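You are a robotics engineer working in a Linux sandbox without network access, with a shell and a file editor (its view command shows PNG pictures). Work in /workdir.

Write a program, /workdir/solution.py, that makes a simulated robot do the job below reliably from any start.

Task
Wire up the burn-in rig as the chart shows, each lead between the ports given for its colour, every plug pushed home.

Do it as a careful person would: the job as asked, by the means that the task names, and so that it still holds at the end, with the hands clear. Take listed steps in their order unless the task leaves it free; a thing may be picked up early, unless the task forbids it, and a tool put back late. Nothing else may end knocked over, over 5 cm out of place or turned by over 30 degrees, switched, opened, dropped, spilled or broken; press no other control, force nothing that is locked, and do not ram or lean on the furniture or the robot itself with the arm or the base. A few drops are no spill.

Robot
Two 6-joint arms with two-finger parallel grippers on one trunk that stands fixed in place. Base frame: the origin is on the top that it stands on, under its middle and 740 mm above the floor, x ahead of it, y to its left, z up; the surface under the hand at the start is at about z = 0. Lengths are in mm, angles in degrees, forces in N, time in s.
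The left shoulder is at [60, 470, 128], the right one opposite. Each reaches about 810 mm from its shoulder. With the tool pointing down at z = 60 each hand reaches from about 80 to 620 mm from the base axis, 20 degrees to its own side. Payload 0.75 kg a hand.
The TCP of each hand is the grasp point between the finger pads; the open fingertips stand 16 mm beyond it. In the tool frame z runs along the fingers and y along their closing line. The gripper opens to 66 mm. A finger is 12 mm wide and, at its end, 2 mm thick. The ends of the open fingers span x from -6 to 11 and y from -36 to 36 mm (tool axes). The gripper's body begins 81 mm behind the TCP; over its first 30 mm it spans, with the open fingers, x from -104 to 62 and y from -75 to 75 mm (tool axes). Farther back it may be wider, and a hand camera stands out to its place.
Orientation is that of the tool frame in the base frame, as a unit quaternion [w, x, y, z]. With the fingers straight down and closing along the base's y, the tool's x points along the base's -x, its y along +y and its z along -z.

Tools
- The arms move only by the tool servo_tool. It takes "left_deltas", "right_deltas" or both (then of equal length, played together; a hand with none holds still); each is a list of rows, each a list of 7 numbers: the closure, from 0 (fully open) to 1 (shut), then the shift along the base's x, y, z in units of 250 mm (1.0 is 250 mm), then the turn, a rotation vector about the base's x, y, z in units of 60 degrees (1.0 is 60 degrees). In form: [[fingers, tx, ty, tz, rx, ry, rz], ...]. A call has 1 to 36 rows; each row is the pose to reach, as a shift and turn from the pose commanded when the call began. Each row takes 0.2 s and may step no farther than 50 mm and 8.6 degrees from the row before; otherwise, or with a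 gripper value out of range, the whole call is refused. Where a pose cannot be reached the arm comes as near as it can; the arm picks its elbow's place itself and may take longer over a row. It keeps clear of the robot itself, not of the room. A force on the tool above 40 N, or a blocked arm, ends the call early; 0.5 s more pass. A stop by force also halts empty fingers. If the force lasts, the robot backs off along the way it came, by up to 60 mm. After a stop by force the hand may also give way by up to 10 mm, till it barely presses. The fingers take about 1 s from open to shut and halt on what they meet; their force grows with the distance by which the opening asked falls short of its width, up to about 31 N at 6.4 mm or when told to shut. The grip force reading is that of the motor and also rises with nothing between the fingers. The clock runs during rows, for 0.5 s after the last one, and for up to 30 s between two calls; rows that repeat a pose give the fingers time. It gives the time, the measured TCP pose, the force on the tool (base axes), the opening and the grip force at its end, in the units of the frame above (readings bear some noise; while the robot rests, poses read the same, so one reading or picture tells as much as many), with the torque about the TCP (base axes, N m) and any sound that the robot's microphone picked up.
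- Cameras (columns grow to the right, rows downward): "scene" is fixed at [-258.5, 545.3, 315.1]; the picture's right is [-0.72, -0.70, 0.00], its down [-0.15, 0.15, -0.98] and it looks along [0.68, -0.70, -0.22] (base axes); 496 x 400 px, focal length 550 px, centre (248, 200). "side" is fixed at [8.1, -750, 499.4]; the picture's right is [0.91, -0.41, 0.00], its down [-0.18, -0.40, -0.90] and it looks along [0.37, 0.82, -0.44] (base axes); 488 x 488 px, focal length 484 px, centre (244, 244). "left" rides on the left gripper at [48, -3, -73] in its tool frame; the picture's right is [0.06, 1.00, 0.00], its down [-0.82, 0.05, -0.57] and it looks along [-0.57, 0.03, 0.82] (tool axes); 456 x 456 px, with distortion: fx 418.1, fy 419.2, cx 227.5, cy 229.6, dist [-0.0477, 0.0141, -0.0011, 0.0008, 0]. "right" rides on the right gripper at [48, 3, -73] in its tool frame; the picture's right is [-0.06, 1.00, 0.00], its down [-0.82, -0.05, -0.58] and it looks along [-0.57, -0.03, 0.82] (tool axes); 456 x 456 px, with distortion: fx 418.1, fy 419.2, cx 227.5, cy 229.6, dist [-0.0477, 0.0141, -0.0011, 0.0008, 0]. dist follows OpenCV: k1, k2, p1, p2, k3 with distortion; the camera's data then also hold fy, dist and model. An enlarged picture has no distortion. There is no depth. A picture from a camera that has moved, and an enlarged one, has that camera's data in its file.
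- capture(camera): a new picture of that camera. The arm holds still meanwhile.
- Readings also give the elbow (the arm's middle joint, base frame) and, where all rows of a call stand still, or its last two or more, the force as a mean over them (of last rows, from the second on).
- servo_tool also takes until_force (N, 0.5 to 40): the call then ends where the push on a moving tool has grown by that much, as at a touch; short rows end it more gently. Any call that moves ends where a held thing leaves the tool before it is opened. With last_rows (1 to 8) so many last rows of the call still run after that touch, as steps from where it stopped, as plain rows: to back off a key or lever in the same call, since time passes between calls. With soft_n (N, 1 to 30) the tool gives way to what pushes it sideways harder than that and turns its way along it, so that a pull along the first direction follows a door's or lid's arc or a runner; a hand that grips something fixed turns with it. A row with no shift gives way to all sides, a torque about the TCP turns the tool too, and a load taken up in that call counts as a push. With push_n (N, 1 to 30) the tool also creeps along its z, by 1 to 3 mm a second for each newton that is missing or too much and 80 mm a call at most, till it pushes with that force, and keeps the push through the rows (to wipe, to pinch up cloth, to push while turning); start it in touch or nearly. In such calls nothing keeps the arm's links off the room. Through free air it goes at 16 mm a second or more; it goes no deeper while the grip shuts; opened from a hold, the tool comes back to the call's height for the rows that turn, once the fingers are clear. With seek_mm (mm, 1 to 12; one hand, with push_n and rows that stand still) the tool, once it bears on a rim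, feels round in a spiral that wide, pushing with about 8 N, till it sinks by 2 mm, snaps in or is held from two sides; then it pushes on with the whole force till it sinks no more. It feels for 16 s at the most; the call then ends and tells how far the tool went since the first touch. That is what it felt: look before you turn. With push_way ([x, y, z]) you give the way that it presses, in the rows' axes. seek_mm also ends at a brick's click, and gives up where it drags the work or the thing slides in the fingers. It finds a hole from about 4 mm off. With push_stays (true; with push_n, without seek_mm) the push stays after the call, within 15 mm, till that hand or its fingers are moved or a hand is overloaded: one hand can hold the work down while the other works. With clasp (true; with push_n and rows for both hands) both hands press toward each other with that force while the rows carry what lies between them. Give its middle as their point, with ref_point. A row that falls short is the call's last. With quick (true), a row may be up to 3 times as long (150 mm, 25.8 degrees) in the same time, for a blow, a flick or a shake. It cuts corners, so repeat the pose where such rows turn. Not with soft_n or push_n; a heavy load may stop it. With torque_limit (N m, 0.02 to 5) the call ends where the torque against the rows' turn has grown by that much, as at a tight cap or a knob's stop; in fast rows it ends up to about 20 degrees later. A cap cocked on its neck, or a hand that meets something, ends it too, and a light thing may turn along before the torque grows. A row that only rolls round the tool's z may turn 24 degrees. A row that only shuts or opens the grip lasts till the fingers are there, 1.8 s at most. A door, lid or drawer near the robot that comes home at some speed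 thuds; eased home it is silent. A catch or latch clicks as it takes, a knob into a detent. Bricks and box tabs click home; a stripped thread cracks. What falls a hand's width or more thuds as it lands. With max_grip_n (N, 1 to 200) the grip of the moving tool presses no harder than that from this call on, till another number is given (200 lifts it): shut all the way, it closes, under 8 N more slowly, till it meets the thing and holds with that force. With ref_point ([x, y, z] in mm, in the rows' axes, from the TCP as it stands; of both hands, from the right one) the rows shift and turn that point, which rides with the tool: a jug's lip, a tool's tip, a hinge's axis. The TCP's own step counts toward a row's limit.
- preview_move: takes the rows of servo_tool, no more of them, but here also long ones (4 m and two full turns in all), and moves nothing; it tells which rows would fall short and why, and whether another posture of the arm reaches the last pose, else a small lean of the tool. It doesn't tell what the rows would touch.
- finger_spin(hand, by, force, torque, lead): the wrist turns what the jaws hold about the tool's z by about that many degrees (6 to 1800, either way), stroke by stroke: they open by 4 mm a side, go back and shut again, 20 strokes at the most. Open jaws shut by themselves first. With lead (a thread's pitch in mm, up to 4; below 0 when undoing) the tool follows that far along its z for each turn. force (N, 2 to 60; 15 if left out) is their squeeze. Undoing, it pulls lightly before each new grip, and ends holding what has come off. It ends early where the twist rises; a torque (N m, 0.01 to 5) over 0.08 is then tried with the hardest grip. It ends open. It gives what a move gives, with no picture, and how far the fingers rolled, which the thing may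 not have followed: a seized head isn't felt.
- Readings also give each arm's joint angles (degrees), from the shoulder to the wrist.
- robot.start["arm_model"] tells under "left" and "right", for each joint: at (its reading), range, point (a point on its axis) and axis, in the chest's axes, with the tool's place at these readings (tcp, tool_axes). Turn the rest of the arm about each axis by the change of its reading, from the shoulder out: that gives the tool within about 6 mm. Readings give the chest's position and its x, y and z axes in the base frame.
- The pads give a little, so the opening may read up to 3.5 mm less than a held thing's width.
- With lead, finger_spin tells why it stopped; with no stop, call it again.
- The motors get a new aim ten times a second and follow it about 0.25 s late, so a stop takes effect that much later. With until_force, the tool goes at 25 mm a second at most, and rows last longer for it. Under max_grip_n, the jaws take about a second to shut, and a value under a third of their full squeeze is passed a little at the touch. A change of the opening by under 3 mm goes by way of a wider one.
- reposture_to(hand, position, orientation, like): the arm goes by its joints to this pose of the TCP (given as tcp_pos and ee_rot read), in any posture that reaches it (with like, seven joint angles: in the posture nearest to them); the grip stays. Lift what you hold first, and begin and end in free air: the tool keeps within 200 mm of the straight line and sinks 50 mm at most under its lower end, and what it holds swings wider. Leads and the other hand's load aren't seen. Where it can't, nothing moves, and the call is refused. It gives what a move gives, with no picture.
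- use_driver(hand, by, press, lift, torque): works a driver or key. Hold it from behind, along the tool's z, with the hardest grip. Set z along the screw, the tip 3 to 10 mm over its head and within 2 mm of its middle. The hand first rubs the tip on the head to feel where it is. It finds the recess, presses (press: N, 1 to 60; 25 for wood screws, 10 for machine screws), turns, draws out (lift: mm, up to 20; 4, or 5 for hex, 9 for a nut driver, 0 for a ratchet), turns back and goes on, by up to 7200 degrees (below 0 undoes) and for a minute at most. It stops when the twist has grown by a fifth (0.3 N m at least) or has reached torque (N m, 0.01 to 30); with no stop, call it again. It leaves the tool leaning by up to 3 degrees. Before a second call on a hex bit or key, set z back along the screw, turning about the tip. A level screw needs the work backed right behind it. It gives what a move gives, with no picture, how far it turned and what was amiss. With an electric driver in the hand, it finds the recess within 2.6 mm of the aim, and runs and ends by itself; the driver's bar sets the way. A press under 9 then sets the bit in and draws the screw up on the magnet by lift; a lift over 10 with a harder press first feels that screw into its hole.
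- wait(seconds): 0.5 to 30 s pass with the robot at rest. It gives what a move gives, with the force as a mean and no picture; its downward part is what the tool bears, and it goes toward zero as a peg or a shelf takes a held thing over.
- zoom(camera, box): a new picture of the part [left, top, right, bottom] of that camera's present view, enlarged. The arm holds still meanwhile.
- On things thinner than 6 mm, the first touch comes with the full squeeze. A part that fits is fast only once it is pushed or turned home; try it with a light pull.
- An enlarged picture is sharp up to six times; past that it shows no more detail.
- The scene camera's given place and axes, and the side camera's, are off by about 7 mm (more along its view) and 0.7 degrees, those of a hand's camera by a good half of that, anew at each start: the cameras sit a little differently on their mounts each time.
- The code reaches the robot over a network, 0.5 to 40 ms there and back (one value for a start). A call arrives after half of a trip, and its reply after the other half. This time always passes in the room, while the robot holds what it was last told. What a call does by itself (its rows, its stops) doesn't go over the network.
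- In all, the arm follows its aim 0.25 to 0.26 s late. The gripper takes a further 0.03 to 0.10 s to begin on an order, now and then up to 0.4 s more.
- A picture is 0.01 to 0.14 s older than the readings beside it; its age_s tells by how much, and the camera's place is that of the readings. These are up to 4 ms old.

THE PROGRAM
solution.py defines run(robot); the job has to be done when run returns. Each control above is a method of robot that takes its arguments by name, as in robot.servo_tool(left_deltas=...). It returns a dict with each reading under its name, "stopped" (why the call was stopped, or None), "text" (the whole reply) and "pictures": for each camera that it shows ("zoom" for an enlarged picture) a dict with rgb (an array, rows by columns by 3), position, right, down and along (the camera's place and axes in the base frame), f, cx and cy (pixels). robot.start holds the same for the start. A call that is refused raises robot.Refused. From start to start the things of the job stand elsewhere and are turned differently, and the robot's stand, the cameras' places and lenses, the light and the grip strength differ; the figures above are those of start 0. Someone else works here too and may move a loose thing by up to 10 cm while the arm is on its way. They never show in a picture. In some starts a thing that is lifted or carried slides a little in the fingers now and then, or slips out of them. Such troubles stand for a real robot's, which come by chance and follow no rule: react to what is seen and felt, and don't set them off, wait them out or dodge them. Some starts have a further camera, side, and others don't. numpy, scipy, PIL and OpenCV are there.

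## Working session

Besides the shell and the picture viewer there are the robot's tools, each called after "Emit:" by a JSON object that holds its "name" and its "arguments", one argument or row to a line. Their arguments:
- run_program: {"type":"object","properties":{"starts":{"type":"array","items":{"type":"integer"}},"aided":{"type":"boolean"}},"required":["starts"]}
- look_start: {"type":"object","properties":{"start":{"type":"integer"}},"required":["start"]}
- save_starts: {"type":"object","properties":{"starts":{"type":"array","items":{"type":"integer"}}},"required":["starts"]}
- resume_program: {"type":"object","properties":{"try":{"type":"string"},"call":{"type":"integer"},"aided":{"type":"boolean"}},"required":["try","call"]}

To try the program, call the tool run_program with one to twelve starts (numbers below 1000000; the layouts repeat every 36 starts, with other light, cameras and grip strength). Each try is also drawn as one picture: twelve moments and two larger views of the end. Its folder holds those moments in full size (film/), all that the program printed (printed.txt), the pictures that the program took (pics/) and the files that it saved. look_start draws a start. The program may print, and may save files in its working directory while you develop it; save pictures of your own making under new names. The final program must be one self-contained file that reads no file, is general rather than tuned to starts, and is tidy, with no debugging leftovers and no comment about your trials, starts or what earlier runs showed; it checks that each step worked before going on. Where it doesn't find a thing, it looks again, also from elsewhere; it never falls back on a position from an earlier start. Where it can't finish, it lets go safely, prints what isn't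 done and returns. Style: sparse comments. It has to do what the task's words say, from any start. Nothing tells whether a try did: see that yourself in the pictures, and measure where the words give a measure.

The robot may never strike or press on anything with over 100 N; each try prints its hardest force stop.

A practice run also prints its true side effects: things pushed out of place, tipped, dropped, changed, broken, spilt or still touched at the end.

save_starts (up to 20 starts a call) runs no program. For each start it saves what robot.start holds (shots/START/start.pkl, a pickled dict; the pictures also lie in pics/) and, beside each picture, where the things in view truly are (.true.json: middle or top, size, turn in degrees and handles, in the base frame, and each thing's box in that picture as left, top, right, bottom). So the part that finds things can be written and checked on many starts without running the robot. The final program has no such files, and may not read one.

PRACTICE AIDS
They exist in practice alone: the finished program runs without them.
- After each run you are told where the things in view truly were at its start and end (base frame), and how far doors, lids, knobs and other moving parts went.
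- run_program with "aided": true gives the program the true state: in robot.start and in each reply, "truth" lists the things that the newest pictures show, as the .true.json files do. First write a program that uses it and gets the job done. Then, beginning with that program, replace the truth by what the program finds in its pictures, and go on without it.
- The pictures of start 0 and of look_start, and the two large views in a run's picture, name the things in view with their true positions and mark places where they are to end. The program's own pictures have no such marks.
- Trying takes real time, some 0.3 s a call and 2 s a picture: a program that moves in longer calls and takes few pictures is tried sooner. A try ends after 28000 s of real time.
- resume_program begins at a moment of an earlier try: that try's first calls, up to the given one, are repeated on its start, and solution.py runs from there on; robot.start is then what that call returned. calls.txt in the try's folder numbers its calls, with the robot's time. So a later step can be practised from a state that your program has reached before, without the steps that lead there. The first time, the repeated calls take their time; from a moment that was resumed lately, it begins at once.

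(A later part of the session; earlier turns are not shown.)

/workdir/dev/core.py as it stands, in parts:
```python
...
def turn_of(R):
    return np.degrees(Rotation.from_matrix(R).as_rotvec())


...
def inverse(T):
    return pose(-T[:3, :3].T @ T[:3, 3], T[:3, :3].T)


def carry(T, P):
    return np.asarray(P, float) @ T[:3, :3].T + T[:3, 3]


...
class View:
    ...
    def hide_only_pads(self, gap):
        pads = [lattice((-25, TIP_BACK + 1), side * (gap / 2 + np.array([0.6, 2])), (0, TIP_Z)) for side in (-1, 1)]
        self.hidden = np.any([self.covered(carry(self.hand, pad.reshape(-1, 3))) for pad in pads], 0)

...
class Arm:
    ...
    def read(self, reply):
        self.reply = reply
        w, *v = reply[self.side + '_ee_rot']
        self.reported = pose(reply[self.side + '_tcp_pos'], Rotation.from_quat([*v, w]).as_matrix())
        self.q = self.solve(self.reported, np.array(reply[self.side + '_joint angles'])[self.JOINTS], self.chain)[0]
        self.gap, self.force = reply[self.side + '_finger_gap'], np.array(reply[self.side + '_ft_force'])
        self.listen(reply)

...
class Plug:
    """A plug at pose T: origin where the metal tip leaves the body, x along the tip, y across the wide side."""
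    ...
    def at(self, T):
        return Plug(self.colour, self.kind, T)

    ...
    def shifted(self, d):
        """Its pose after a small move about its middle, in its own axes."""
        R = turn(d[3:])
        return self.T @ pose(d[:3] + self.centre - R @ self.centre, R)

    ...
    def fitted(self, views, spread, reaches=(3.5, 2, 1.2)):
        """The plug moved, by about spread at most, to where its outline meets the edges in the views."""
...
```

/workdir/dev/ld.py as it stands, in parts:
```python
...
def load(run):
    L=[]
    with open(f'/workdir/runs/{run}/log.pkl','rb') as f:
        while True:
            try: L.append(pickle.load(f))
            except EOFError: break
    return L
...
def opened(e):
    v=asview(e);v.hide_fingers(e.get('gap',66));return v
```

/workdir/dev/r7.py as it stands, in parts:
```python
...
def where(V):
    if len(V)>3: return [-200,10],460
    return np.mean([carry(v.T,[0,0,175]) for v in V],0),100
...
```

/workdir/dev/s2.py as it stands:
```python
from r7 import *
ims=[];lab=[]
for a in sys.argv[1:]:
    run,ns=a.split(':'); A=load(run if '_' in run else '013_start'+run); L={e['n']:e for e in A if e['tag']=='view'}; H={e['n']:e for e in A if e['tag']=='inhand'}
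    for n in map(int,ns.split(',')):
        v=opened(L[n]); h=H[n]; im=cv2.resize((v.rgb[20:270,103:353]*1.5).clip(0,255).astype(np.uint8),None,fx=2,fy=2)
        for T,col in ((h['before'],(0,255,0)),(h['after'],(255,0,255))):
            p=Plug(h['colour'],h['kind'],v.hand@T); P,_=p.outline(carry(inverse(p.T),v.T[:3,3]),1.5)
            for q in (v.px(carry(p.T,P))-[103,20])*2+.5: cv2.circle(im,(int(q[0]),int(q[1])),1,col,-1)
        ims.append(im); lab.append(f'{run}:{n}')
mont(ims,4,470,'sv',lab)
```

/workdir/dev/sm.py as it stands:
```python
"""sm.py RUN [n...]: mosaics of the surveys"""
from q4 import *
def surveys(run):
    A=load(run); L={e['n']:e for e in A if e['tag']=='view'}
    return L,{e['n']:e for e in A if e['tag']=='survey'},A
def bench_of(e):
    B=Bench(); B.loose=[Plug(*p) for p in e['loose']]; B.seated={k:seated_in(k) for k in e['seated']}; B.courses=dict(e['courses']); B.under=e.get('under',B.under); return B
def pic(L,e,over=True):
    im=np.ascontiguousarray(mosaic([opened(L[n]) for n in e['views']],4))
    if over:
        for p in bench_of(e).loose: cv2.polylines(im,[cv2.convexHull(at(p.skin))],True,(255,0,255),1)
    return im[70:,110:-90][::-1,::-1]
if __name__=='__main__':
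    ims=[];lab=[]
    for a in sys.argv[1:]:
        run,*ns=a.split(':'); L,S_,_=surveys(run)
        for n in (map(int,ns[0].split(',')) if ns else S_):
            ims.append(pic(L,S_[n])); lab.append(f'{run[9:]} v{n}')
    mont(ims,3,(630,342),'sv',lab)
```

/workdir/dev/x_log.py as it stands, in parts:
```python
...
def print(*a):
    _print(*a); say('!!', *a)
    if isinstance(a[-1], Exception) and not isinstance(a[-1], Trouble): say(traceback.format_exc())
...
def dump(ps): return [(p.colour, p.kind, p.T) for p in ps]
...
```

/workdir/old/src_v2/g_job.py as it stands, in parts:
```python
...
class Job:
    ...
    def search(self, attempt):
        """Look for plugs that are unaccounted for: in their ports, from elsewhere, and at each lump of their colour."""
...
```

```bash
cd /workdir/dev && cat > s12.py <<'E'
from r7 import *
G=[(0,0,0)]+[(x,z,p) for p in (0,-14,14) for x,z in ((0,0),(-3,-3),(3,3),(-3,0),(3,0),(-6,0),(6,0),(0,-3),(0,3)) if (x,z,p)!=(0,0,0)]
def one(d):
    run=d.split('/')[-1]; A=load(run); L={e['n']:e for e in A if e['tag']=='view'}; out=[]
    for h in [e for e in A if e['tag']=='inhand']:
        v=opened(L[h['n']]); v.hide_only_pads(L[h['n']]['gap']); held=Plug(h['colour'],h['kind'],h['before'])
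        fits=[]
        for x,z,pitch in G:
            p=held.at(v.hand @ held.shifted(np.array([x, 0, z, 0, pitch, 0]))).fitted([v], [1.5, 0.5, 1.5, 1, 6, 1], (3, 1.5, 0.8))
            D=inverse(held.T)@inverse(v.hand)@p.T
            fits.append((p.match,p.fill,*(carry(D,held.tip*X)-held.tip*X),turn_of(D[:3,:3])[1]))
        out.append((run,h['n'],h['colour'],np.array(fits),carry(inverse(held.T)@h['after'],held.tip*X)-held.tip*X))
    return out
R=sum(Pool(2).map(one,sorted(glob.glob('/workdir/runs/02[234]_*'))),[])
pickle.dump((G,R),open('/tmp/inh.pkl','wb'))
E
time python3 s12.py; python3 - <<'E'
import pickle, numpy as np
np.set_printoptions(linewidth=200,suppress=True,precision=2)
G,R=pickle.load(open('/tmp/inh.pkl','rb'))
for r,n,c,f,a in R:
    if f[:,0].max()>f[0,0]+.17 or f[0,0]<.5 or (r[-3:],n) in (('111',122),('144',130)):
        print(r,n,c,'0:',f[0]); 
        for k in np.argsort(-f[:,0])[:3]: print('      ',G[k],f[k])
E
```

```text
022_start12 212 blue 0: [ 0.66  0.98  0.95 -0.02  1.45 -0.86]
       (6, 0, 0) [ 0.85  0.99  5.01 -0.06  0.07 -3.92]
       (3, 0, -14) [ 0.85  0.99  3.43 -0.04  0.87 -3.85]
       (6, 0, -14) [  0.82   0.99   5.22  -0.11   3.02 -11.67]
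022_start18 180 white 0: [ 0.63  0.11 -1.51 -0.11 -1.87  2.13]
       (-3, 0, -14) [  0.81   0.19  -3.84  -0.07   6.49 -12.92]
       (-6, 0, 0) [ 0.8   0.18 -4.64 -0.    0.88  0.15]
       (-3, 0, 0) [ 0.78  0.17 -3.62  0.03  0.46 -0.61]
022_start25 139 black 0: [ 0.66  0.93  0.73 -0.01  1.43 -1.09]
       (-3, -3, -14) [ 1.    1.   -3.68  0.24  0.31 -9.57]
       (0, -3, -14) [ 0.98  1.   -2.63  0.25 -0.79 -8.81]
       (-3, 0, 0) [ 0.98  1.   -4.04  0.16 -1.87  0.18]
022_start25 140 black 0: [ 0.63  0.82  0.73 -0.02  2.41 -2.83]
       (-3, -3, -14) [ 0.98  1.   -4.37  0.25 -0.75 -8.74]
       (-3, 0, 0) [ 0.98  1.   -4.9   0.15 -3.16  1.54]
       (-3, -3, 0) [ 0.96  1.   -4.01  0.31 -3.72 -0.35]
022_start25 154 black 0: [ 0.35  1.    0.73  0.23  1.65 -1.21]
       (3, 0, 0) [ 0.64  1.    4.26  0.06  3.2  -2.81]
       (6, 0, 0) [ 0.62  1.    6.56  0.11  2.28 -2.95]
       (0, -3, 14) [  0.62   1.    -0.65   0.5  -10.55  22.27]
022_start25 288 white 0: [ 0.64  0.26 -0.54 -0.09 -0.15 -0.54]
       (0, -3, -14) [  0.86   0.3   -0.55  -0.11   4.18 -15.04]
       (-3, 0, -14) [  0.68   0.31  -3.77  -0.12   5.82 -13.91]
       (0, 0, -14) [ 0.67  0.3  -1.11 -0.07  3.11 -9.74]
023_start111 122 black 0: [ 0.78  1.   -1.21  0.12 -3.06  3.29]
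       (-3, 0, -14) [ 0.97  1.   -3.64  0.    1.03 -7.47]
       (0, -3, -14) [  0.96   1.    -1.38   0.05   0.32 -10.16]
       (-6, 0, 0) [ 0.92  1.   -5.36 -0.    0.68 -2.7 ]
023_start111 123 black 0: [ 0.8   1.   -0.62  0.05 -0.12 -0.06]
       (0, -3, -14) [  0.98   1.    -0.47   0.06   2.76 -11.81]
       (-6, 0, 0) [ 0.93  1.   -4.46  0.03  2.72 -3.93]
       (-3, -3, 0) [ 0.92  1.   -2.27 -0.04  2.2  -6.64]
023_start111 132 black 0: [ 0.45  1.    0.82 -0.03  1.32 -0.52]
       (0, 0, -14) [  0.63   1.    -0.36  -0.02   4.79 -12.75]
       (-3, -3, -14) [  0.6    0.98  -3.27   0.05   4.79 -16.53]
       (0, -3, -14) [  0.57   0.99  -0.1   -0.03   5.78 -17.9 ]
023_start128 194 blue 0: [ 0.56  1.    1.25 -0.05  1.77  0.66]
       (6, 0, -14) [ 0.76  1.    6.32  0.02  0.25 -2.56]
       (6, 0, 0) [ 0.76  1.    5.95 -0.09  0.12 -1.18]
       (3, 0, 0) [ 0.68  1.    3.65 -0.02  0.84  0.09]
023_start128 195 blue 0: [ 0.2   0.51  0.03  0.05  0.2  -0.16]
       (-3, -3, 0) [ 0.81  0.79 -3.82  0.14 -0.86 -6.66]
       (-6, 0, 0) [ 0.8   0.78 -7.05  0.06  0.15 -3.83]
       (-3, -3, -14) [ 0.78  0.79 -3.4   0.13 -0.7  -8.29]
023_start128 198 blue 0: [ 0.57  0.13  0.14  0.    0.84 -1.88]
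       (3, 3, -14) [  0.82   0.29   2.52   0.01   6.54 -11.41]
       (3, 3, 0) [ 0.75  0.39  2.41 -0.01  5.83 -7.56]
       (6, 0, -14) [  0.75   0.3    5.55   0.04   5.1  -14.24]
023_start134 225 white 0: [ 0.64  0.23 -0.42 -0.16 -0.24 -0.11]
       (0, -3, -14) [  0.83   0.26  -0.47  -0.07   4.17 -14.88]
       (0, -3, 0) [ 0.73  0.23  0.92 -0.13 -0.48 -2.1 ]
       (-3, 0, -14) [  0.72   0.26  -3.58  -0.06   5.77 -13.68]
023_start134 230 white 0: [ 0.64  0.16 -0.65 -0.11 -0.23 -0.37]
       (0, -3, -14) [  0.84   0.24  -0.61  -0.1    3.96 -14.59]
       (-3, 0, -14) [  0.75   0.25  -3.64  -0.15   5.63 -13.63]
       (0, -3, 0) [ 0.73  0.17  0.57 -0.04 -0.26 -2.69]
023_start138 151 green 0: [ 0.62  1.   -1.84  0.08 -3.27  1.83]
       (0, -3, -14) [  0.97   1.    -1.23   0.22   0.14 -10.36]
       (-3, 0, -14) [ 0.92  1.   -3.84  0.23  1.7  -8.77]
       (-6, 0, 0) [ 0.9   1.   -5.36  0.11  0.2  -1.37]
023_start141 92 red 0: [ 0.78  1.   -0.79  0.   -0.97 -0.4 ]
       (0, -3, -14) [  0.99   1.    -0.69  -0.06   1.67 -16.63]
       (-3, -3, -14) [  0.99   1.    -1.87   0.04   2.18 -14.74]
       (0, 0, -14) [  0.97   1.    -1.62   0.01   1.76 -12.94]
023_start143 179 blue 0: [ 0.77  1.    0.46  0.02  0.35 -0.57]
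       (6, 0, -14) [  0.94   1.     4.2   -0.22   2.7  -12.66]
       (3, 0, -14) [ 0.83  1.    2.74 -0.11 -0.08 -4.04]
       (0, 3, -14) [ 0.78  1.   -0.23 -0.01  3.89 -7.19]
024_start144 130 green 0: [ 0.91  1.   -2.36  0.03 -4.16  4.65]
       (-6, 0, 14) [ 1.    1.   -5.04  0.02 -2.72  6.64]
       (-3, -3, 0) [ 1.    1.   -3.03  0.04 -1.96 -0.74]
       (-6, 0, 0) [ 0.98  1.   -4.77 -0.08 -0.94  1.15]
024_start147 191 black 0: [ 0.68  1.    1.86  0.09  2.63 -2.18]
       (6, 0, -14) [ 0.9   1.    5.56  0.26  2.45 -9.41]
       (6, 0, 0) [ 0.83  1.    5.71  0.28  0.74 -3.34]
       (3, 0, 0) [ 0.8   1.    3.89  0.2   1.51 -2.49]
024_start153 159 black 0: [ 0.49  0.77  1.07  0.09  1.56 -0.32]
       (6, 0, -14) [  0.55   0.58   4.8    0.03   8.52 -19.27]
       (3, 0, 0) [ 0.54  0.76  3.28  0.09  1.14 -2.08]
       (6, 0, 0) [ 0.53  0.75  5.49  0.08  0.57 -3.3 ]
024_start153 181 black 0: [ 0.45  0.96  0.95 -0.03  0.73  0.51]
       (6, 0, -14) [  0.62   0.76   4.75   0.02   7.4  -18.01]
       (-6, 0, -14) [  0.57   0.93  -6.4   -0.26   8.05 -17.44]
       (3, 0, -14) [  0.5    0.78   3.16   0.02   6.54 -14.01]
024_start157 178 white 0: [ 0.69  0.38 -0.09 -0.07  0.34 -0.26]
       (0, -3, -14) [  0.87   0.49  -0.29  -0.11   5.13 -16.26]
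       (3, 0, -14) [ 0.73  0.41  1.91 -0.06  1.08 -6.11]
       (0, -3, 0) [ 0.69  0.4   1.24 -0.07  0.11 -2.46]
real	1m2.800s
user	1m46.823s
sys	0m3.950s
```

```bash
cd /workdir/dev && python3 - <<'E'
import pickle, numpy as np, re, glob
from itertools import product
np.set_printoptions(linewidth=200,suppress=True,precision=1)
G,R=pickle.load(open('/tmp/inh.pkl','rb')); G=np.array(G)
fin={}
for f in glob.glob('/workdir/runs/02[234]_*/say.txt'):
    L=open(f).read().splitlines()
    for i,l in enumerate(L):
        if '   SEATED' in l:
            m=re.search(r'v(\d+)\]   press [\d.]+ \[([^\]]*)\]',L[i-1]); fin[f.split('/')[-2],int(m[1])]=np.array(m[2].split(),float)[:3]
def pick(f,sel,a,b,c):
    s=f[:,0]-a*abs(f[:,2])-b*abs(f[:,4])-c*abs(f[:,5]); return np.argmax(np.where(sel,s,-9))
sets={'x6':(G[:,1]==0)&(abs(G[:,0])!=3),'x36':G[:,1]==0,'x6p0':(G[:,1]==0)&(abs(G[:,0])!=3)&(G[:,2]==0),'all':G[:,0]<99}
E=np.array([fin[r,n] for r,n,*_ in R if (r,n) in fin]); print('now',E.mean(0),E.std(0).round(2).tolist())
for name,sel in sets.items():
  for a,b,c in ((.01,.03,.01),(.015,.03,.015),(.02,.03,.015),(.02,.05,.015),(.025,.05,.01),(.03,.05,.02)):
    E=np.array([f[pick(f,sel,a,b,c),2:5]-(u-fin[r,n]) for r,n,_,f,u in R if (r,n) in fin])
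    print(name,a,b,c,E.std(0).round(2).tolist(),(abs(E[:,0])>2.5).sum(),(abs(E[:,2])>2).sum())
for r,n,c,f,u in R:
    k=pick(f,sets['x6'],.02,.05,.015)
    if abs(f[k,2:5]-u).max()>1.5: print(r,n,c,G[k],f[k,:2].round(2).tolist(),f[k,2:],'used',u,'true',u-fin[r,n] if (r,n) in fin else None)
E
```

```text
now [0.3 0.  0. ] [0.68, 0.34, 0.5]
x6 0.01 0.03 0.01 [0.82, 0.34, 0.58] 9 3
x6 0.015 0.03 0.015 [0.76, 0.34, 0.56] 6 2
x6 0.02 0.03 0.015 [0.74, 0.34, 0.56] 5 2
x6 0.02 0.05 0.015 [0.74, 0.34, 0.56] 5 2
x6 0.025 0.05 0.01 [0.73, 0.34, 0.58] 5 3
x6 0.03 0.05 0.02 [0.74, 0.34, 0.56] 5 2
x36 0.01 0.03 0.01 [1.0, 0.34, 0.63] 10 3
x36 0.015 0.03 0.015 [0.91, 0.34, 0.59] 6 2
x36 0.02 0.03 0.015 [0.87, 0.34, 0.58] 5 2
x36 0.02 0.05 0.015 [0.89, 0.34, 0.57] 5 2
x36 0.025 0.05 0.01 [0.85, 0.34, 0.59] 5 3
x36 0.03 0.05 0.02 [0.82, 0.34, 0.55] 4 2
x6p0 0.01 0.03 0.01 [0.75, 0.34, 0.56] 6 2
x6p0 0.015 0.03 0.015 [0.74, 0.34, 0.56] 6 2
x6p0 0.02 0.03 0.015 [0.73, 0.34, 0.56] 5 2
x6p0 0.02 0.05 0.015 [0.73, 0.34, 0.56] 5 2
x6p0 0.025 0.05 0.01 [0.73, 0.34, 0.56] 5 2
x6p0 0.03 0.05 0.02 [0.73, 0.34, 0.56] 5 2
all 0.01 0.03 0.01 [1.0, 0.34, 0.64] 9 3
all 0.015 0.03 0.015 [0.9, 0.34, 0.6] 4 2
all 0.02 0.03 0.015 [0.88, 0.34, 0.6] 3 2
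all 0.02 0.05 0.015 [0.92, 0.34, 0.59] 4 2
all 0.025 0.05 0.01 [0.94, 0.34, 0.62] 4 4
all 0.03 0.05 0.02 [0.86, 0.34, 0.58] 3 2
022_start12 212 blue [6 0 0] [0.85, 0.99] [ 5.  -0.1  0.1 -3.9] used [ 0.9 -0.   1.4] true None
022_start18 175 white [6 0 0] [0.82, 0.21] [ 4.9 -0.  -1.5  0.9] used [ 1.4 -0.1  2.2] true [ 1.1 -1.   1.9]
022_start18 180 white [-6  0  0] [0.8, 0.18] [-4.6 -0.   0.9  0.1] used [-1.5 -0.1 -1.9] true [-3.8 -0.6 -0.3]
022_start25 139 black [-6  0  0] [0.93, 1.0] [-5.   0.1 -1.2  1. ] used [ 0.7 -0.   1.4] true None
022_start25 140 black [-6  0  0] [0.95, 1.0] [-5.8  0.  -2.8  2.8] used [-4.4  0.3 -0.8] true None
022_start25 154 black [6 0 0] [0.62, 1.0] [ 6.6  0.1  2.3 -2.9] used [ 0.  0. -0.] true None
023_start111 122 black [-6  0  0] [0.92, 1.0] [-5.4 -0.   0.7 -2.7] used [-1.2  0.1 -3.1] true None
023_start128 194 blue [6 0 0] [0.76, 1.0] [ 6.  -0.1  0.1 -1.2] used [ 1.2 -0.   1.8] true None
023_start128 195 blue [-6  0  0] [0.8, 0.78] [-7.   0.1  0.1 -3.8] used [-3.8  0.1 -0.9] true None
023_start128 198 blue [0 0 0] [0.57, 0.13] [ 0.1  0.   0.8 -1.9] used [2.5 0.  6.5] true None
023_start138 151 green [-6  0  0] [0.9, 1.0] [-5.4  0.1  0.2 -1.4] used [-2.6  0.2 -0.9] true [-2.6  0.4 -5. ]
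024_start144 130 green [-6  0  0] [0.98, 1.0] [-4.8 -0.1 -0.9  1.2] used [-2.4  0.  -4.2] true None
024_start147 191 black [6 0 0] [0.83, 1.0] [ 5.7  0.3  0.7 -3.3] used [1.9 0.1 2.6] true [2.1 1.1 2.7]
024_start153 159 black [0 0 0] [0.49, 0.77] [ 1.1  0.1  1.6 -0.3] used [ 0.  0. -0.] true None
024_start164 209 blue [  6   0 -14] [0.8, 1.0] [ 6.1 -0.1 -0.1 -2.5] used [ 1.2 -0.1  1.4] true None
```

```bash
cd /workdir; grep "v175\]" runs/022_start18/say.txt | cut -c1-130; grep "v191\]" runs/024_start147/say.txt | cut -c1-130; grep "v151\]" runs/023_start138/say.txt | cut -c1-130; grep "v21[23]\]" runs/022_start12/say.txt | cut -c1-130; grep "v2\(09\|10\)\]" runs/024_start164/say.txt | cut -c1-130; cd dev; python3 s2.py 022_start18:175,180 024_start147:191 023_start138:151 022_start12:212,213 024_start164:209,210
```

```text
[964s v175]   in hand [ 1.4 -0.1  1.8 -0.  -1.8 -0. ]  
[969s v175]   press 3.0 [-12.6   0.4  -0.8   0.2   0.9   0. ] [-15.7  -1.    5.9]
[970s v175]   press 6.0 [-12.5   0.9  -0.9   0.1   1.1  -0.3] [-22.   -1.7   6.4]
[971s v175]   press 9.0 [-12.2   0.9  -1.    0.1   1.1  -0.1] [-22.9  -1.7   7. ]
[973s v175]   press 12.0 [-4.2  0.8 -0.   0.2  0.1 -0.2] [-7.4  1.2 -3.9]
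[974s v175]   text None ['heard: snap']
[974s v175]   press 15.0 [ 0.3  0.9  0.3  0.2  0.2 -0.2] [-21.6   1.   -0.6]
[974s v175]   SEATED LOGGER B 11
[977s v175] PLAN whik(-163,-58,61,m0.00) DOCK B SENSE  outlook 2.0 real 1739
[1055s v191]   in hand [ 1.9  0.1  2.3  0.  -2.2  0. ]  
[1061s v191]   press 3.0 [-4.9 -0.5  0.4  0.1  0.1  0.4] [-9.3  2.8  2. ]
[1063s v191]   text None ['heard: snap']
[1063s v191]   press 6.0 [-0.2 -1.  -0.1 -0.2  0.3  0.3] [-14.    3.7   3.1]
[1063s v191]   SEATED HUB DC 8
[809s v151]   in hand [-2.5  0.3 -1.9 -0.  -4.3 -0.5]  !! slid
[820s v151]   press 3.0 [-13.4   0.2  -1.9  -0.3   0.8  -0. ] [-9.5 -5.2 -0.7]
[821s v151]   press 6.0 [-12.3   0.1  -2.2  -0.1   0.9  -0.1] [-11.7  -2.    0.2]
[823s v151]   press 9.0 [-9.3 -0.2 -0.2  0.1  0.8 -0.3] [-15.2   0.1   1.1]
[824s v151]   text None ['heard: snap']
[824s v151]   press 12.0 [-1.9 -0.6  4.   1.   0.2 -0.7] [-9.8  3.4 -2.7]
[825s v151]   press 15.0 [ 0.  -0.2  4.1  0.7  1.  -0.6] [-23.2  -1.4   0.8]
[825s v151]   SEATED DOCK A SENSE 6
[1115s v212]   in hand [ 0.9 -0.   1.4  0.  -0.9  0. ]  
[1119s v212]   press 3.0 [-7.7  1.1 -3.3 -0.1  0.7 -0.2] [-14.1  -0.7   1. ]
[1121s v212]   press 6.0 [-7.8  0.7 -3.3 -0.2  0.7 -0.3] [-18.6  -0.4   1.1]
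[1121s v212]   !! push failed
[1122s v213]   in hand [ 0.2  0.  -0.1 -0.1 -0.2  0.1]  
[1133s v213]   press 3.0 [-3.7  0.9  0.4  0.2  0.3 -0.3] [-10.5  -2.6   1. ]
[1134s v213]   text None ['heard: snap']
[1134s v213]   press 6.0 [-1.4  0.4  0.6  0.2  0.3 -0.6] [-17.3  -1.3   3.7]
[1135s v213]   press 9.0 [-1.3  0.4  0.6 -0.1  0.5 -0.4] [-22.2  -2.5   3.8]
[1135s v213]   SEATED LOGGER USB 12
[1138s v213] check 12
[1097s v209]   in hand [ 1.2 -0.   1.5  0.   1.2 -0.2]  
[1108s v209]   press 3.0 [-8.9  1.8 -4.1  0.2  1.  -0.1] [-22.   -3.9   1.6]
[1109s v209]   press 6.0 [-8.3  1.7 -3.6  0.4  1.1 -0.5] [-25.4  -3.2   2.5]
[1110s v209]   press 9.0 [-8.3  1.8 -3.6  0.1  1.2 -0.1] [-26.7  -4.    3.4]
[1110s v209]   !! push failed
[1112s v210]   in hand [ 0.  -0.  -0.4 -0.   0.5  0.1]  
[1118s v210]   text None ['heard: snap']
[1118s v210]   press 3.0 [-2.3  0.5  0.7 -0.   0.1 -0.3] [-15.3  -3.9   4.7]
[1119s v210]   press 6.0 [-2.1  0.4 -0.1 -0.1  0.2 -0.1] [-24.6  -4.6   5.6]
[1119s v210]   SEATED LOGGER USB 10
```

View /workdir/v/sv.png

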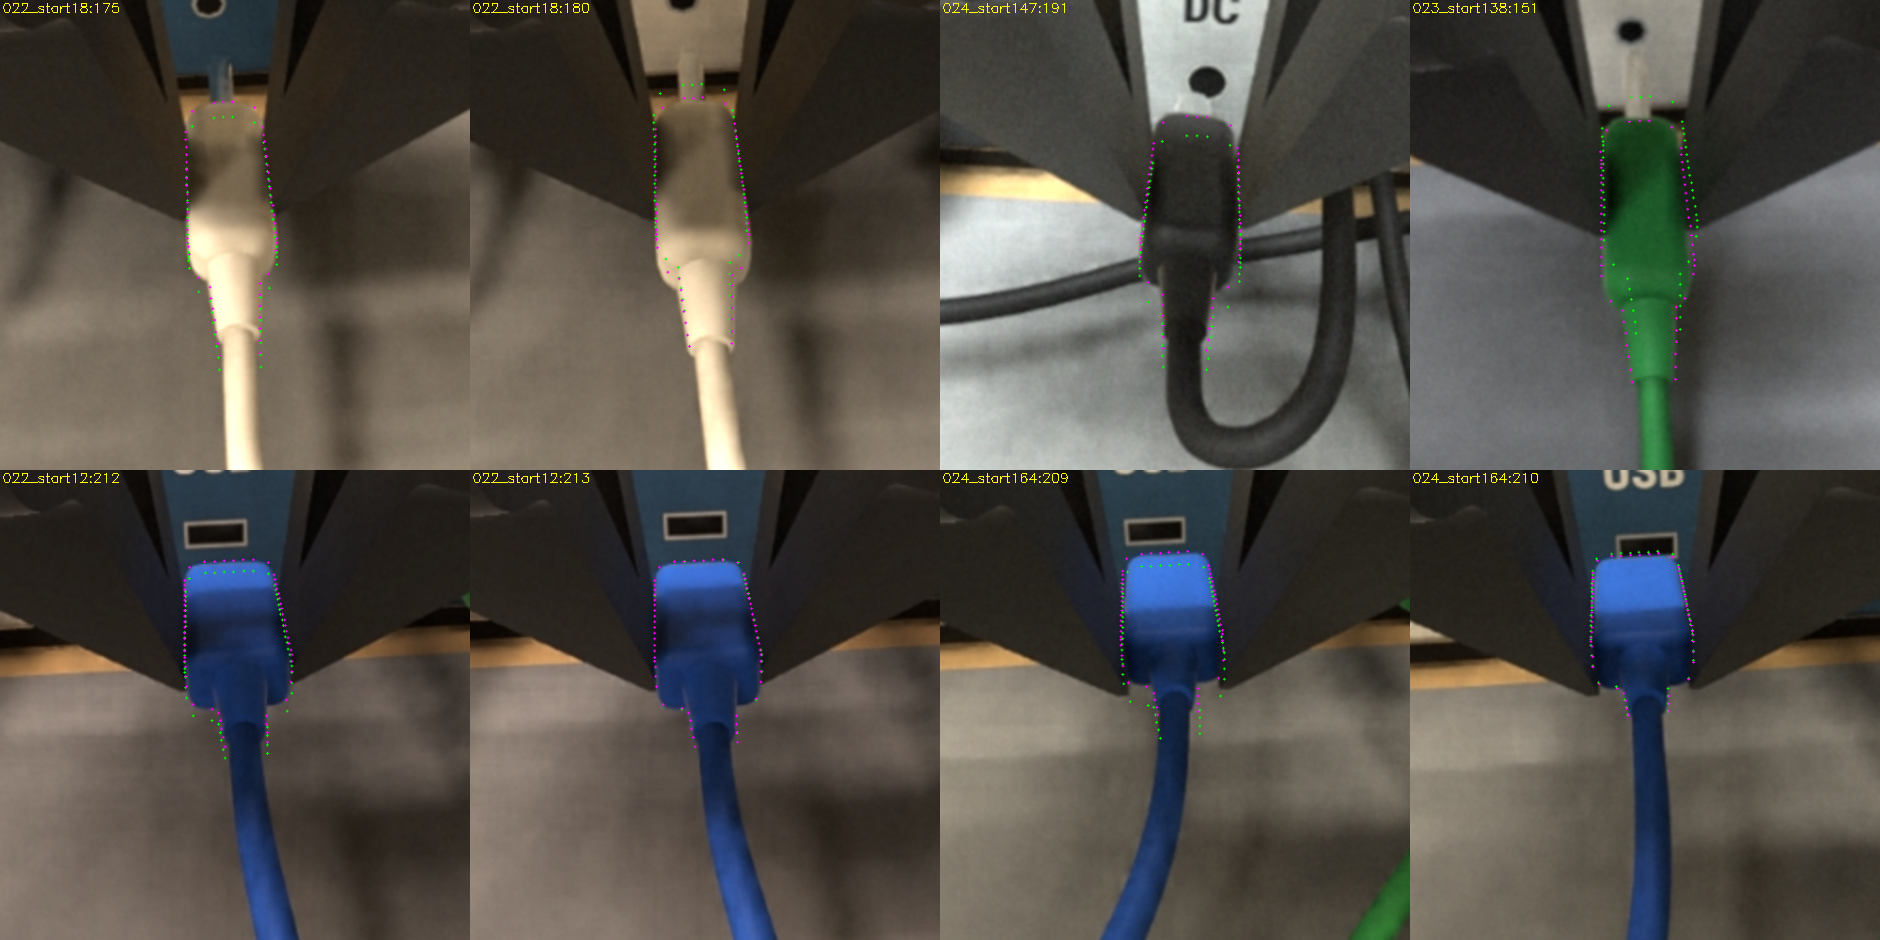

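```bash
cd /workdir/dev && cat > s13.py <<'E'
from r7 import *
import re
CFG=[((1.5,1.5,6),(3,3)),((1.5,1,6),(4,1)),((2,1,6),(4,0)),((2,1,3),(4,0)),((1.5,1,3),(4,0)),((1.5,1.5,6),(4,0)),((3,1.5,4),(4,0))]
def one(d):
    run=d.split('/')[-1]; A=load(run); L={e['n']:e for e in A if e['tag']=='view'}; out=[]
    for h in [e for e in A if e['tag']=='inhand']:
        v=opened(L[h['n']]); v.hide_only_pads(L[h['n']]['gap']); held=Plug(h['colour'],h['kind'],h['before'])
        fits=[]
        for (sx,sz,sp),(x,z) in CFG:
          for pitch,s in product((0,-14,14),(0,-1,1)):
            p=held.at(v.hand @ held.shifted(np.array([s*x, 0, s*z, 0, pitch, 0]))).fitted([v], [sx, 0.5, sz, 1, sp, 1], (3, 1.5, 0.8))
            D=inverse(held.T)@inverse(v.hand)@p.T
            fits.append((p.match,p.fill,*(carry(D,held.tip*X)-held.tip*X),turn_of(D[:3,:3])[1]))
        out.append((run,h['n'],h['colour'],np.array(fits).reshape(len(CFG),9,6),carry(inverse(held.T)@h['after'],held.tip*X)-held.tip*X))
    return out
R=sum(Pool(2).map(one,sorted(glob.glob('/workdir/runs/02[234]_*'))),[])
pickle.dump((CFG,R),open('/tmp/inh2.pkl','wb'))
E
time python3 s13.py; cat > s14.py <<'E'
import pickle, numpy as np, re, glob
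np.set_printoptions(linewidth=220,suppress=True,precision=1)
C,R=pickle.load(open('/tmp/inh2.pkl','rb'))
fin={}
for f in glob.glob('/workdir/runs/02[234]_*/say.txt'):
    L=open(f).read().splitlines()
    for i,l in enumerate(L):
        if '   SEATED' in l:
            m=re.search(r'v(\d+)\]   press [\d.]+ \[([^\]]*)\]',L[i-1]); fin[f.split('/')[-2],int(m[1])]=np.array(m[2].split(),float)[:3]-[.3,0,0]
def pick(f): return f[np.argmax(f[:,0]-abs(f[:,[2,4,5]])@[.02,.05,.015])]
for k,c in enumerate(C):
    E=np.array([pick(f[k])[2:5]-(u-fin[r,n]) for r,n,_,f,u in R if (r,n) in fin])
    print(c,E.mean(0).round(2).tolist(),E.std(0).round(2).tolist(),(abs(E[:,0])>2.5).sum(),(abs(E[:,2])>2).sum(),'unsure',sum(pick(f[k])[0]<.45 or pick(f[k])[1]<.8 and c!='white' for r,n,c,f,u in R))
for r,n,c,f,u in R:
    P=np.array([pick(g) for g in f])
    if abs(P[:,2:5]-u).max()>1.5: print(r[-8:],n,c,*[p[[2,4]] for p in P],P[4,:2].round(2).tolist(),'used',u[::2],'true',(u-fin[r,n])[::2] if (r,n) in fin else None)
E
python3 s14.py
```

```text
((1.5, 1.5, 6), (3, 3)) [-0.04, 0.03, 0.03] [0.7, 0.34, 0.51] 2 2 unsure 7
((1.5, 1, 6), (4, 1)) [-0.03, 0.04, 0.05] [0.74, 0.34, 0.55] 3 2 unsure 6
((2, 1, 6), (4, 0)) [-0.03, 0.04, 0.06] [0.86, 0.34, 0.51] 5 1 unsure 6
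((2, 1, 3), (4, 0)) [-0.06, 0.03, 0.07] [0.85, 0.34, 0.54] 2 1 unsure 6
((1.5, 1, 3), (4, 0)) [-0.05, 0.03, 0.06] [0.75, 0.34, 0.51] 4 1 unsure 7
((1.5, 1.5, 6), (4, 0)) [-0.01, 0.03, 0.0] [0.79, 0.34, 0.5] 5 1 unsure 7
((3, 1.5, 4), (4, 0)) [-0.08, 0.03, 0.05] [0.82, 0.34, 0.51] 3 3 unsure 6
_start11 86 white [0.8 1.4] [1.1 1.4] [2.3 0.7] [2.5 0.2] [1.1 1.2] [2.9 0.3] [1.2 1. ] [0.83, 0.18] used [0.8 1.4] true [2.2 1. ]
_start11 105 green [ 0.5 -0.9] [ 0.4 -0.9] [-0.7  0.7] [ 0.6 -0.7] [ 0.5 -0.5] [ 0.5 -0.9] [-0.1 -0.2] [0.87, 1.0] used [ 0.5 -0.9] true [ 0.7 -0.2]
_start12 178 blue [2.5 0.4] [ 3.7 -0.1] [3.3 0.1] [3.4 0.1] [2.8 0.4] [2.  0.6] [ 3.7 -0. ] [0.98, 0.97] used [2.  0.6] true [ 4.4 -0.2]
_start12 212 blue [1.8 1.1] [2.8 0.8] [3.3 0.6] [3.1 0.6] [3.3 0.5] [3.7 0.6] [3.1 0.7] [0.83, 0.98] used [0.9 1.4] true None
_start12 213 blue [ 0.2 -0.1] [0.3 0.2] [0.4 0.2] [ 1.6 -0.7] [ 2.2 -0.9] [ 2.8 -1.1] [ 0.5 -0.2] [0.8, 0.98] used [ 0.2 -0.1] true [ 1.8 -0.7]
_start16 38 white [0.5 0.4] [0.7 0.3] [1.  0.3] [ 2.1 -0.2] [0.7 0.4] [0.5 0.4] [1.  0.3] [0.69, 0.1] used [0.5 0.4] true [ 2.1 -0.6]
_start16 162 yellow [1.3 0.1] [ 1.6 -0. ] [ 3.2 -0.4] [ 2.  -0.2] [1.6 0.1] [1.3 0.1] [1.3 0.1] [0.84, 0.99] used [1.3 0.1] true [2. 0.]
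_start16 184 black [1.8 0.4] [1.5 1. ] [3.  0.2] [1.8 0.8] [1.5 0.8] [1.2 1.2] [1.1 0.7] [0.76, 1.0] used [1.2 1.2] true [0.9 0.9]
_start18 99 black [1.  0.7] [1.2 0.6] [1.4 0.6] [ 2.7 -0.3] [ 3.  -0.5] [1.  0.7] [0.8 0.7] [0.74, 1.0] used [1.  0.7] true [0.4 1.2]
_start18 156 blue [ 0.2 -0.7] [ 0.7 -0.6] [ 0.8 -0.6] [-0.3 -0.3] [-0.9  0. ] [ 0.2 -0.7] [ 0.3 -0.6] [1.0, 0.95] used [ 0.6 -0.7] true [ 0.9 -0.6]
_start18 175 white [1.6 1.4] [2.6 0.8] [2.9 1.1] [3.1 0.3] [3.3 0.1] [3.2 0.7] [1.3 1.6] [0.81, 0.24] used [1.4 2.2] true [1.4 1.9]
_start18 180 white [-2.6 -1.4] [-3.4  0.1] [-2.7 -0.5] [-3.9  0.4] [-3.9  0.4] [-3.9  0.6] [-3.4  0.2] [0.74, 0.18] used [-1.5 -1.9] true [-3.5 -0.3]
_start19 25 white [0.5 0.6] [0.8 0.5] [1.1 0.5] [ 2.4 -0.2] [0.9 0.6] [0.5 0.6] [1.  0.5] [0.61, 0.19] used [0.5 0.6] true [ 2.2 -0.2]
_start19 30 white [1.1 0.9] [ 2.6 -0. ] [3.  0.2] [3. 0.] [ 3.2 -0.1] [1.1 0.9] [1.  0.8] [0.64, 0.18] used [1.1 0.9] true [ 3.  -0.3]
_start19 113 red [2.1 1.1] [1.9 1.2] [3.4 0.6] [2.4 1. ] [1.9 1.2] [1.3 1.4] [1.7 0.9] [1.0, 1.0] used [1.3 1.4] true [ 1.8 -0. ]
_start19 145 black [1.1 1.1] [2.9 0.2] [1.9 0.9] [3.3 0.1] [ 3.5 -0.1] [1.1 1.1] [2.2 0.5] [0.61, 1.0] used [1.1 1.1] true [0.8 1.3]
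_start19 150 black [1.3 1.2] [2.9 0.3] [2.1 0.8] [3.3 0.1] [ 3.5 -0.1] [1.3 1.2] [1.3 0.7] [0.71, 1.0] used [1.3 1.2] true [2.1 1.3]
2_start2 101 white [1.  0.3] [0.9 0.7] [2.2 0.3] [2.2 0.2] [ 2.8 -0.3] [2.8 0.1] [1.8 0.5] [0.65, 0.26] used [0.7 0.8] true [1.9 0.3]
2_start2 216 black [2.1 1. ] [3.1 0.7] [3.6 0.9] [3.7 0.3] [3.8 0.3] [3.8 0.7] [3.6 0.6] [0.75, 1.0] used [1.7 1.5] true [1.5 1.2]
2_start2 238 blue [-0.4 -0.6] [-0.8 -0.5] [-1.1 -0.1] [-0.3 -1.6] [-0.3 -1.6] [-0.4 -0.6] [ 0.  -1.8] [0.85, 0.92] used [-0.2 -1.8] true [ 0.9 -1.1]
_start23 126 green [-1.2 -0.7] [-2.1 -0.3] [-2.3 -0.7] [-2.3 -0.4] [-2.8 -0. ] [-2.7 -0.4] [-1.8 -0.8] [0.84, 1.0] used [-1.  -1.2] true [-2.6 -0.2]
_start23 188 black [ 0.8 -0.7] [ 2.5 -0.4] [ 2.9 -0.2] [1.8 0.2] [1.3 0.4] [ 0.8 -0.7] [ 2.2 -0.1] [0.6, 1.0] used [ 0.8 -0.7] true [ 1.1 -0.2]
_start25 139 black [-3.7  0.3] [-4.4 -1.4] [-4.8 -1.5] [-4.8 -1.2] [-4.8 -1.2] [-4.4 -1.7] [-4.4 -1.7] [0.95, 1.0] used [0.7 1.4] true None
_start25 140 black [-4.4 -0.8] [-5.3 -3.1] [-6.  -2.4] [-5.9 -1.7] [-5.6 -1.9] [-5.1 -2.9] [-5.5 -2.6] [0.93, 1.0] used [-4.4 -0.8] true None
_start25 154 black [-2.3 -1.4] [5. 3.] [6.  2.6] [6. 2.] [-3.3  0.3] [-3.5  0.8] [6.3 2.2] [0.41, 0.98] used [ 0. -0.] true None
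_start25 168 black [1.3 1.5] [3.3 0. ] [3.8 0.1] [ 3.8 -0. ] [ 3.9 -0.1] [ 4. -0.] [2.8 0.6] [0.56, 1.0] used [1.3 1.5] true [1.7 1. ]
_start25 214 green [-0.2 -1.4] [-0.4 -1.2] [-1.8 -0.4] [-1.9  0.1] [-0.4 -1.1] [-0.2 -1.4] [-0.2 -1.2] [0.74, 1.0] used [-0.2 -1.4] true [-0.1 -0.5]
2_start4 86 yellow [2.  0.5] [1.9 0.5] [ 2.8 -0. ] [2.4 0.3] [1.9 0.5] [ 3.1 -0.1] [2.6 0.2] [0.98, 1.0] used [1.6 0.6] true [ 0.3 -0.2]
2_start4 91 yellow [ 1.  -0.1] [ 1.2 -0.1] [ 1.4 -0.2] [ 1.5 -0.1] [ 1.2 -0. ] [ 3.8 -0.9] [0.8 0.1] [0.86, 0.98] used [ 1.  -0.1] true [ 1.5 -0.2]
2_start4 167 blue [ 0.4 -0.4] [ 0.4 -0.5] [ 0.5 -0.1] [-0.5  0.1] [ 0.4 -0.5] [-1.7  0.5] [ 0.  -0.3] [0.91, 0.9] used [ 0.4 -0.4] true [ 0.7 -0.5]
2_start4 181 white [0.2 1.3] [0.4 1.2] [1.9 0.3] [0.5 1. ] [0.4 1. ] [0.2 1.3] [0.4 1. ] [0.71, 0.15] used [0.2 1.3] true [1.  0.3]
2_start6 119 yellow [ 0.5 -1.5] [ 0.1 -1.3] [ 0.1 -1.3] [-0.8 -0.6] [ 0.2 -1.3] [-1.5 -0.2] [ 0.2 -1.3] [0.98, 1.0] used [ 0.5 -1.5] true [ 0.5 -1. ]
2_start8 69 black [1.6 0.2] [ 1.1 -0.2] [1.7 0.4] [1.6 0.4] [ 3.2 -0.5] [1.1 0.7] [1.9 0.4] [0.69, 1.0] used [1.1 0.7] true [0.8 0.6]
2_start8 88 blue [ 0.6 -0.7] [ 1.5 -1.2] [ 1.8 -1.2] [ 1.8 -1. ] [ 2.2 -1.3] [ 2.6 -1.6] [ 1.9 -1.1] [0.94, 0.92] used [ 0.6 -0.7] true [ 1.4 -1.1]
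2_start8 102 white [0.2 1.1] [0.4 1.3] [1.7 0.4] [0.5 1. ] [0.4 1.1] [0.2 1.1] [1.2 0.7] [0.73, 0.0] used [0.2 1.1] true [0.7 0.7]
start111 122 black [-3. -0.] [-4.2  0.3] [-4.6  0.1] [-4.3 -0.4] [-4.1 -0.6] [-4.3  0.2] [-4.3 -0.2] [0.82, 1.0] used [-1.2 -3.1] true None
start111 124 black [-0.7  0.9] [-0.7  0.8] [-1.1  1.2] [-2.4  1.5] [-2.8  1.6] [-0.7  0.9] [-1.   0.6] [0.92, 1.0] used [-0.7  0.9] true [-4.3  2.6]
start111 132 black [0.8 1.3] [3.  0.4] [1.6 1.1] [1.6 1. ] [1.2 1.1] [0.8 1.3] [0.3 1.4] [0.45, 1.0] used [ 0. -0.] true None
start111 230 yellow [-0.5 -3.3] [-2.  -1.2] [-1.9 -2. ] [-2.7 -0.3] [-1.1 -2.2] [-0.5 -3.3] [-1.1 -2.4] [0.98, 1.0] used [-0.5 -3.3] true None
start111 245 blue [2.  0.4] [1.7 0.4] [2.7 0. ] [2.1 0.4] [1.8 0.5] [ 3.1 -0.1] [2.4 0.3] [1.0, 1.0] used [1.4 0.6] true [2.1 0.1]
start118 44 black [0.8 0.9] [0.9 1. ] [ 2.5 -0.1] [1.  0.8] [0.8 0.8] [0.8 0.9] [0.2 1.2] [0.71, 1.0] used [0.8 0.9] true [0.1 1.2]
start118 159 green [-0.5 -0.4] [-0.5 -2. ] [-0.5 -1.9] [-0.7 -0.8] [-0.6 -1. ] [-0.4 -2. ] [-1.1 -0.2] [0.82, 1.0] used [-0.4 -2. ] true [ 0.1 -1.4]
start121 100 green [ 0.3 -0.9] [ 0.1 -0.8] [-1.3  0.2] [ 0.1 -0.7] [ 0.1 -0.6] [ 0.3 -0.9] [-0.5 -0.4] [0.77, 1.0] used [ 0.3 -0.9] true [ 0.4 -0.4]
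start128 65 black [2.5 1.3] [3.7 1.1] [3.1 1.5] [4.3 0.6] [4.2 0.6] [1.7 2.3] [4.4 0.7] [0.67, 1.0] used [1.7 2.3] true [2.  1.8]
start128 172 yellow [ 0.5 -0.9] [ 0.4 -0.9] [ 0.5 -0.4] [ 0.7 -0.9] [ 0.5 -0.8] [ 2.7 -1.9] [-0.  -0.6] [0.85, 1.0] used [ 0.5 -0.9] true [ 1.  -1.5]
start128 194 blue [2.4 1.2] [3.9 0.8] [4.8 0.4] [4.7 0.6] [4.5 0.6] [4.1 0.4] [5.  0.4] [0.69, 1.0] used [1.2 1.8] true None
start128 195 blue [-3.8 -0.9] [-5.7 -0.3] [-7.1  0.2] [-6.4 -0.7] [-5.2 -1.4] [-5.6 -0.3] [-7.4  0.1] [0.5, 0.75] used [-3.8 -0.9] true None
start128 196 blue [-0.3  0.7] [-0.4  0.9] [-0.4  0.8] [-0.4  0.2] [-0.3  0.1] [-0.3  0.7] [-1.9  1.1] [0.64, 0.2] used [-0.3  0.7] true None
start128 198 blue [0.1 0.8] [0.1 0.7] [0.3 0.7] [0.1 0.1] [0.1 0. ] [0.1 0.8] [-1.  0.] [0.72, 0.14] used [2.5 6.5] true None
start128 234 white [0.2 0.5] [0.4 0.4] [ 1.9 -0.4] [0.4 0.3] [0.3 0.4] [0.2 0.5] [0.3 0.4] [0.62, 0.22] used [0.2 0.5] true [1.  0.2]
start134 180 green [-0.9  1.2] [ 0.1 -1.5] [ 0.1 -1.6] [ 0.  -0.7] [-0.  -0.8] [ 0.2 -1.5] [ 0.3 -1.3] [0.77, 1.0] used [ 0.2 -1.5] true [ 0.6 -0.9]
start135 135 green [-0.1 -0.6] [-0.3 -0.6] [-1.6  0. ] [-1.6  0.3] [-0.3 -0.5] [-0.1 -0.6] [-0.  -0.6] [0.66, 1.0] used [-0.1 -0.6] true [-0.9 -0.3]
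start135 204 yellow [-0.1 -1. ] [ 0.2 -0.4] [ 0.3 -0.4] [-0.8 -0.2] [ 0.3 -0.8] [-2.1  0.2] [-0.2 -0.6] [0.85, 1.0] used [ 0.3 -0.9] true [ 0.8 -0.7]
start136 103 green [ 0.5 -1.6] [ 0.3 -1.7] [-1.6  1.1] [ 0.3 -1. ] [ 0.2 -0.9] [ 0.5 -1.6] [-0.3 -0.6] [0.82, 1.0] used [ 0.5 -1.6] true [ 0.5 -0.7]
start136 172 yellow [-0.3 -1.2] [-0.4 -0.7] [-0.5 -0.6] [-1.5 -0.5] [-1.9 -0.3] [-0.2 -1.3] [-0.3 -1.2] [0.98, 1.0] used [-0.2 -1.3] true [-1.2 -0.7]
start136 186 blue [ 0.6 -1.3] [ 0.4 -1. ] [ 0.4 -1. ] [-0.3 -0.9] [-1.  -0.5] [ 0.6 -1.3] [ 0.3 -1.2] [0.99, 0.95] used [ 0.6 -1.3] true [-0.2 -0.8]
start136 194 blue [-0.3 -1.2] [-0.3 -0.9] [-0.3 -0.8] [-0.5 -0.9] [-1.9 -0.2] [-0.1 -1.3] [-0.  -1.3] [0.98, 0.93] used [-0.1 -1.3] true [ 0.4 -0.9]
start138 151 green [-2.6 -0.9] [-3.9 -0.8] [-4.5 -1.1] [-4.5 -0.9] [-4.4 -0.9] [-4.1 -1.2] [-4.1 -1.1] [0.84, 1.0] used [-2.6 -0.9] true [-2.3 -5. ]
start138 197 yellow [ 0.4 -0.9] [-0.2 -0.7] [-0.3 -0.7] [-2.2 -0.3] [-0.4 -1. ] [ 0.4 -0.9] [-0.  -1.1] [0.83, 1.0] used [ 0.  -1.1] true [-0.6 -0.8]
start139 72 black [1.1 0.5] [1.2 0.4] [ 2.6 -0.1] [ 2.7 -0.4] [1.2 0.4] [1.1 0.5] [1.8 0.1] [0.75, 1.0] used [1.1 0.5] true [0.5 0.1]
start139 181 white [-1.1  1.2] [-0.7  0.6] [-2.   1.2] [-0.9  0.4] [-0.6  0.1] [-2.7  1.4] [ 0.1 -0.2] [0.73, 0.25] used [-0.7  0.8] true [0.4 1.6]
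start141 92 red [-0.8 -1. ] [-2.2  1.9] [-1.5 -0.5] [-1.5 -0.6] [-1.  -0.9] [-0.8 -1. ] [-1.7 -0.3] [0.73, 1.0] used [-0.8 -1. ] true [-2.3 -1.6]
start141 124 white [0.6 1.1] [0.9 1.1] [2.2 0.5] [2.4 0. ] [0.9 1.1] [0.6 1.1] [0.2 1.2] [0.74, 0.14] used [0.6 1.1] true [0.7 0.4]
start142 44 black [ 0.8 -0.3] [ 0.9 -0.2] [ 2.3 -0.8] [ 1.1 -0.2] [ 0.8 -0. ] [ 0.8 -0.3] [ 2.5 -1. ] [0.56, 1.0] used [ 0.8 -0.3] true [ 0.5 -0.5]
start142 77 white [1.8 1.4] [2.9 1.2] [2.2 1.9] [2.2 1.6] [1.8 1.8] [1.4 2. ] [2.1 1.7] [0.77, 0.38] used [1.4 2. ] true [2.4 1.5]
start143 112 red [1.2 0.1] [ 1.4 -0. ] [ 1.8 -0.2] [ 1.8 -0.1] [1.5 0. ] [ 3.1 -0.8] [ 2.8 -0.6] [0.88, 1.0] used [1.2 0.1] true [ 2.1 -0.4]
start144 103 white [0.7 1.4] [1.2 1.4] [2.8 0.8] [1.4 1.1] [1.1 1.3] [3.2 0.5] [0.2 1.6] [0.64, 0.23] used [0.7 1.4] true [1.2 0.9]
start144 108 white [0.9 1.4] [ 0.8 -0.1] [1.5 1.2] [2.9 0.3] [1.3 1.2] [0.9 1.4] [1.5 1.2] [0.66, 0.23] used [0.9 1.4] true [1.9 0.5]
start144 130 green [-3. -2.] [-3.9 -1.7] [-4.4 -1.6] [-4.4 -1.1] [-4.4 -1.2] [-4.2 -1.7] [-4.2 -1.5] [0.98, 1.0] used [-2.4 -4.2] true None
start144 203 black [1.3 0.8] [1.6 0.7] [1.9 0.4] [ 3.  -0.2] [1.6 0.6] [1.3 0.8] [2.2 0.3] [0.72, 1.0] used [1.3 0.8] true [1.1 0.7]
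start147 69 red [ 1.9 -0.8] [ 1.5 -0.6] [ 0.7 -0.5] [ 0.8 -0.5] [-0.1 -0.1] [ 1.9 -0.8] [ 1.7 -0.9] [0.98, 1.0] used [ 1.5 -0.8] true [ 1.  -0.9]
start147 191 black [2.7 1.6] [3.9 1.4] [3.3 1.9] [3.3 1.4] [4.5 0.9] [4.4 1.4] [5.  0.7] [0.77, 1.0] used [1.9 2.6] true [2.4 2.7]
start149 46 black [2.1 1.4] [3.2 1.1] [3.7 1. ] [3.8 0.6] [3.8 0.5] [1.7 1.8] [1.8 1. ] [0.68, 1.0] used [1.7 1.8] true [1.1 1.4]
start149 180 green [-0.2 -0.7] [-1.1  0.8] [-1.1  0.4] [-0.4 -0.9] [-0.3 -0.9] [-0.  -2.2] [-0.5 -0.8] [0.88, 1.0] used [-0.  -2.2] true [-0.  -1.2]
start151 55 black [0.8 0.5] [0.8 0.5] [1.  0.4] [ 2.6 -0.5] [0.8 0.4] [0.8 0.5] [ 2.3 -0.1] [0.66, 1.0] used [0.8 0.5] true [0.2 0.7]
start151 109 blue [1.4 0.8] [2.2 0.6] [1.8 0.8] [2.5 0.4] [2.8 0.2] [1.2 1.1] [1.7 0.8] [0.98, 0.97] used [1.2 1.1] true [1.  1.2]
start153 140 yellow [ 1.7 -0.8] [ 1.3 -0.7] [ 0.3 -0.5] [ 0.5 -0.5] [-0.4 -0.2] [ 1.7 -0.8] [ 1.3 -0.8] [0.99, 1.0] used [ 1.2 -0.8] true [ 0.4 -1. ]
start153 159 black [1.1 1.6] [3.3 0.9] [2.2 1.3] [2.1 1.3] [4.  0.7] [1.1 1.6] [3.8 0.9] [0.52, 0.75] used [ 0. -0.] true None
start153 181 black [0.9 0.7] [1.3 0.7] [1.8 0.4] [1.8 0.5] [ 3.6 -0.1] [0.9 0.7] [2.2 0.3] [0.49, 0.96] used [ 0. -0.] true None
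start158 119 red [0.8 0.1] [0.9 0. ] [1. 0.] [0.1 0.5] [ 2.3 -0.6] [0.8 0.1] [ 1.1 -0.1] [0.99, 0.99] used [0.8 0.1] true [ 0.6 -0.2]
start164 209 blue [2.2 1. ] [3.6 0.5] [4.4 0.2] [4.4 0.2] [4.3 0.2] [4.3 0.2] [4.6 0.1] [0.72, 1.0] used [1.2 1.4] true None
start172 103 green [ 0.3 -0.9] [ 0.1 -0.8] [-1.  -0.1] [-1.2  0.2] [ 0.1 -0.6] [ 0.3 -0.9] [ 0.4 -0.9] [0.81, 1.0] used [ 0.3 -0.9] true [ 0.4 -0.6]
start177 60 black [1.3 1. ] [1.6 1.1] [3.3 0.3] [2.1 0.7] [1.7 0.9] [3.7 0.2] [2.4 0.7] [0.66, 1.0] used [1.3 1. ] true [1.3 0.7]
real	2m41.412s
user	4m35.654s
sys	0m3.783s
```

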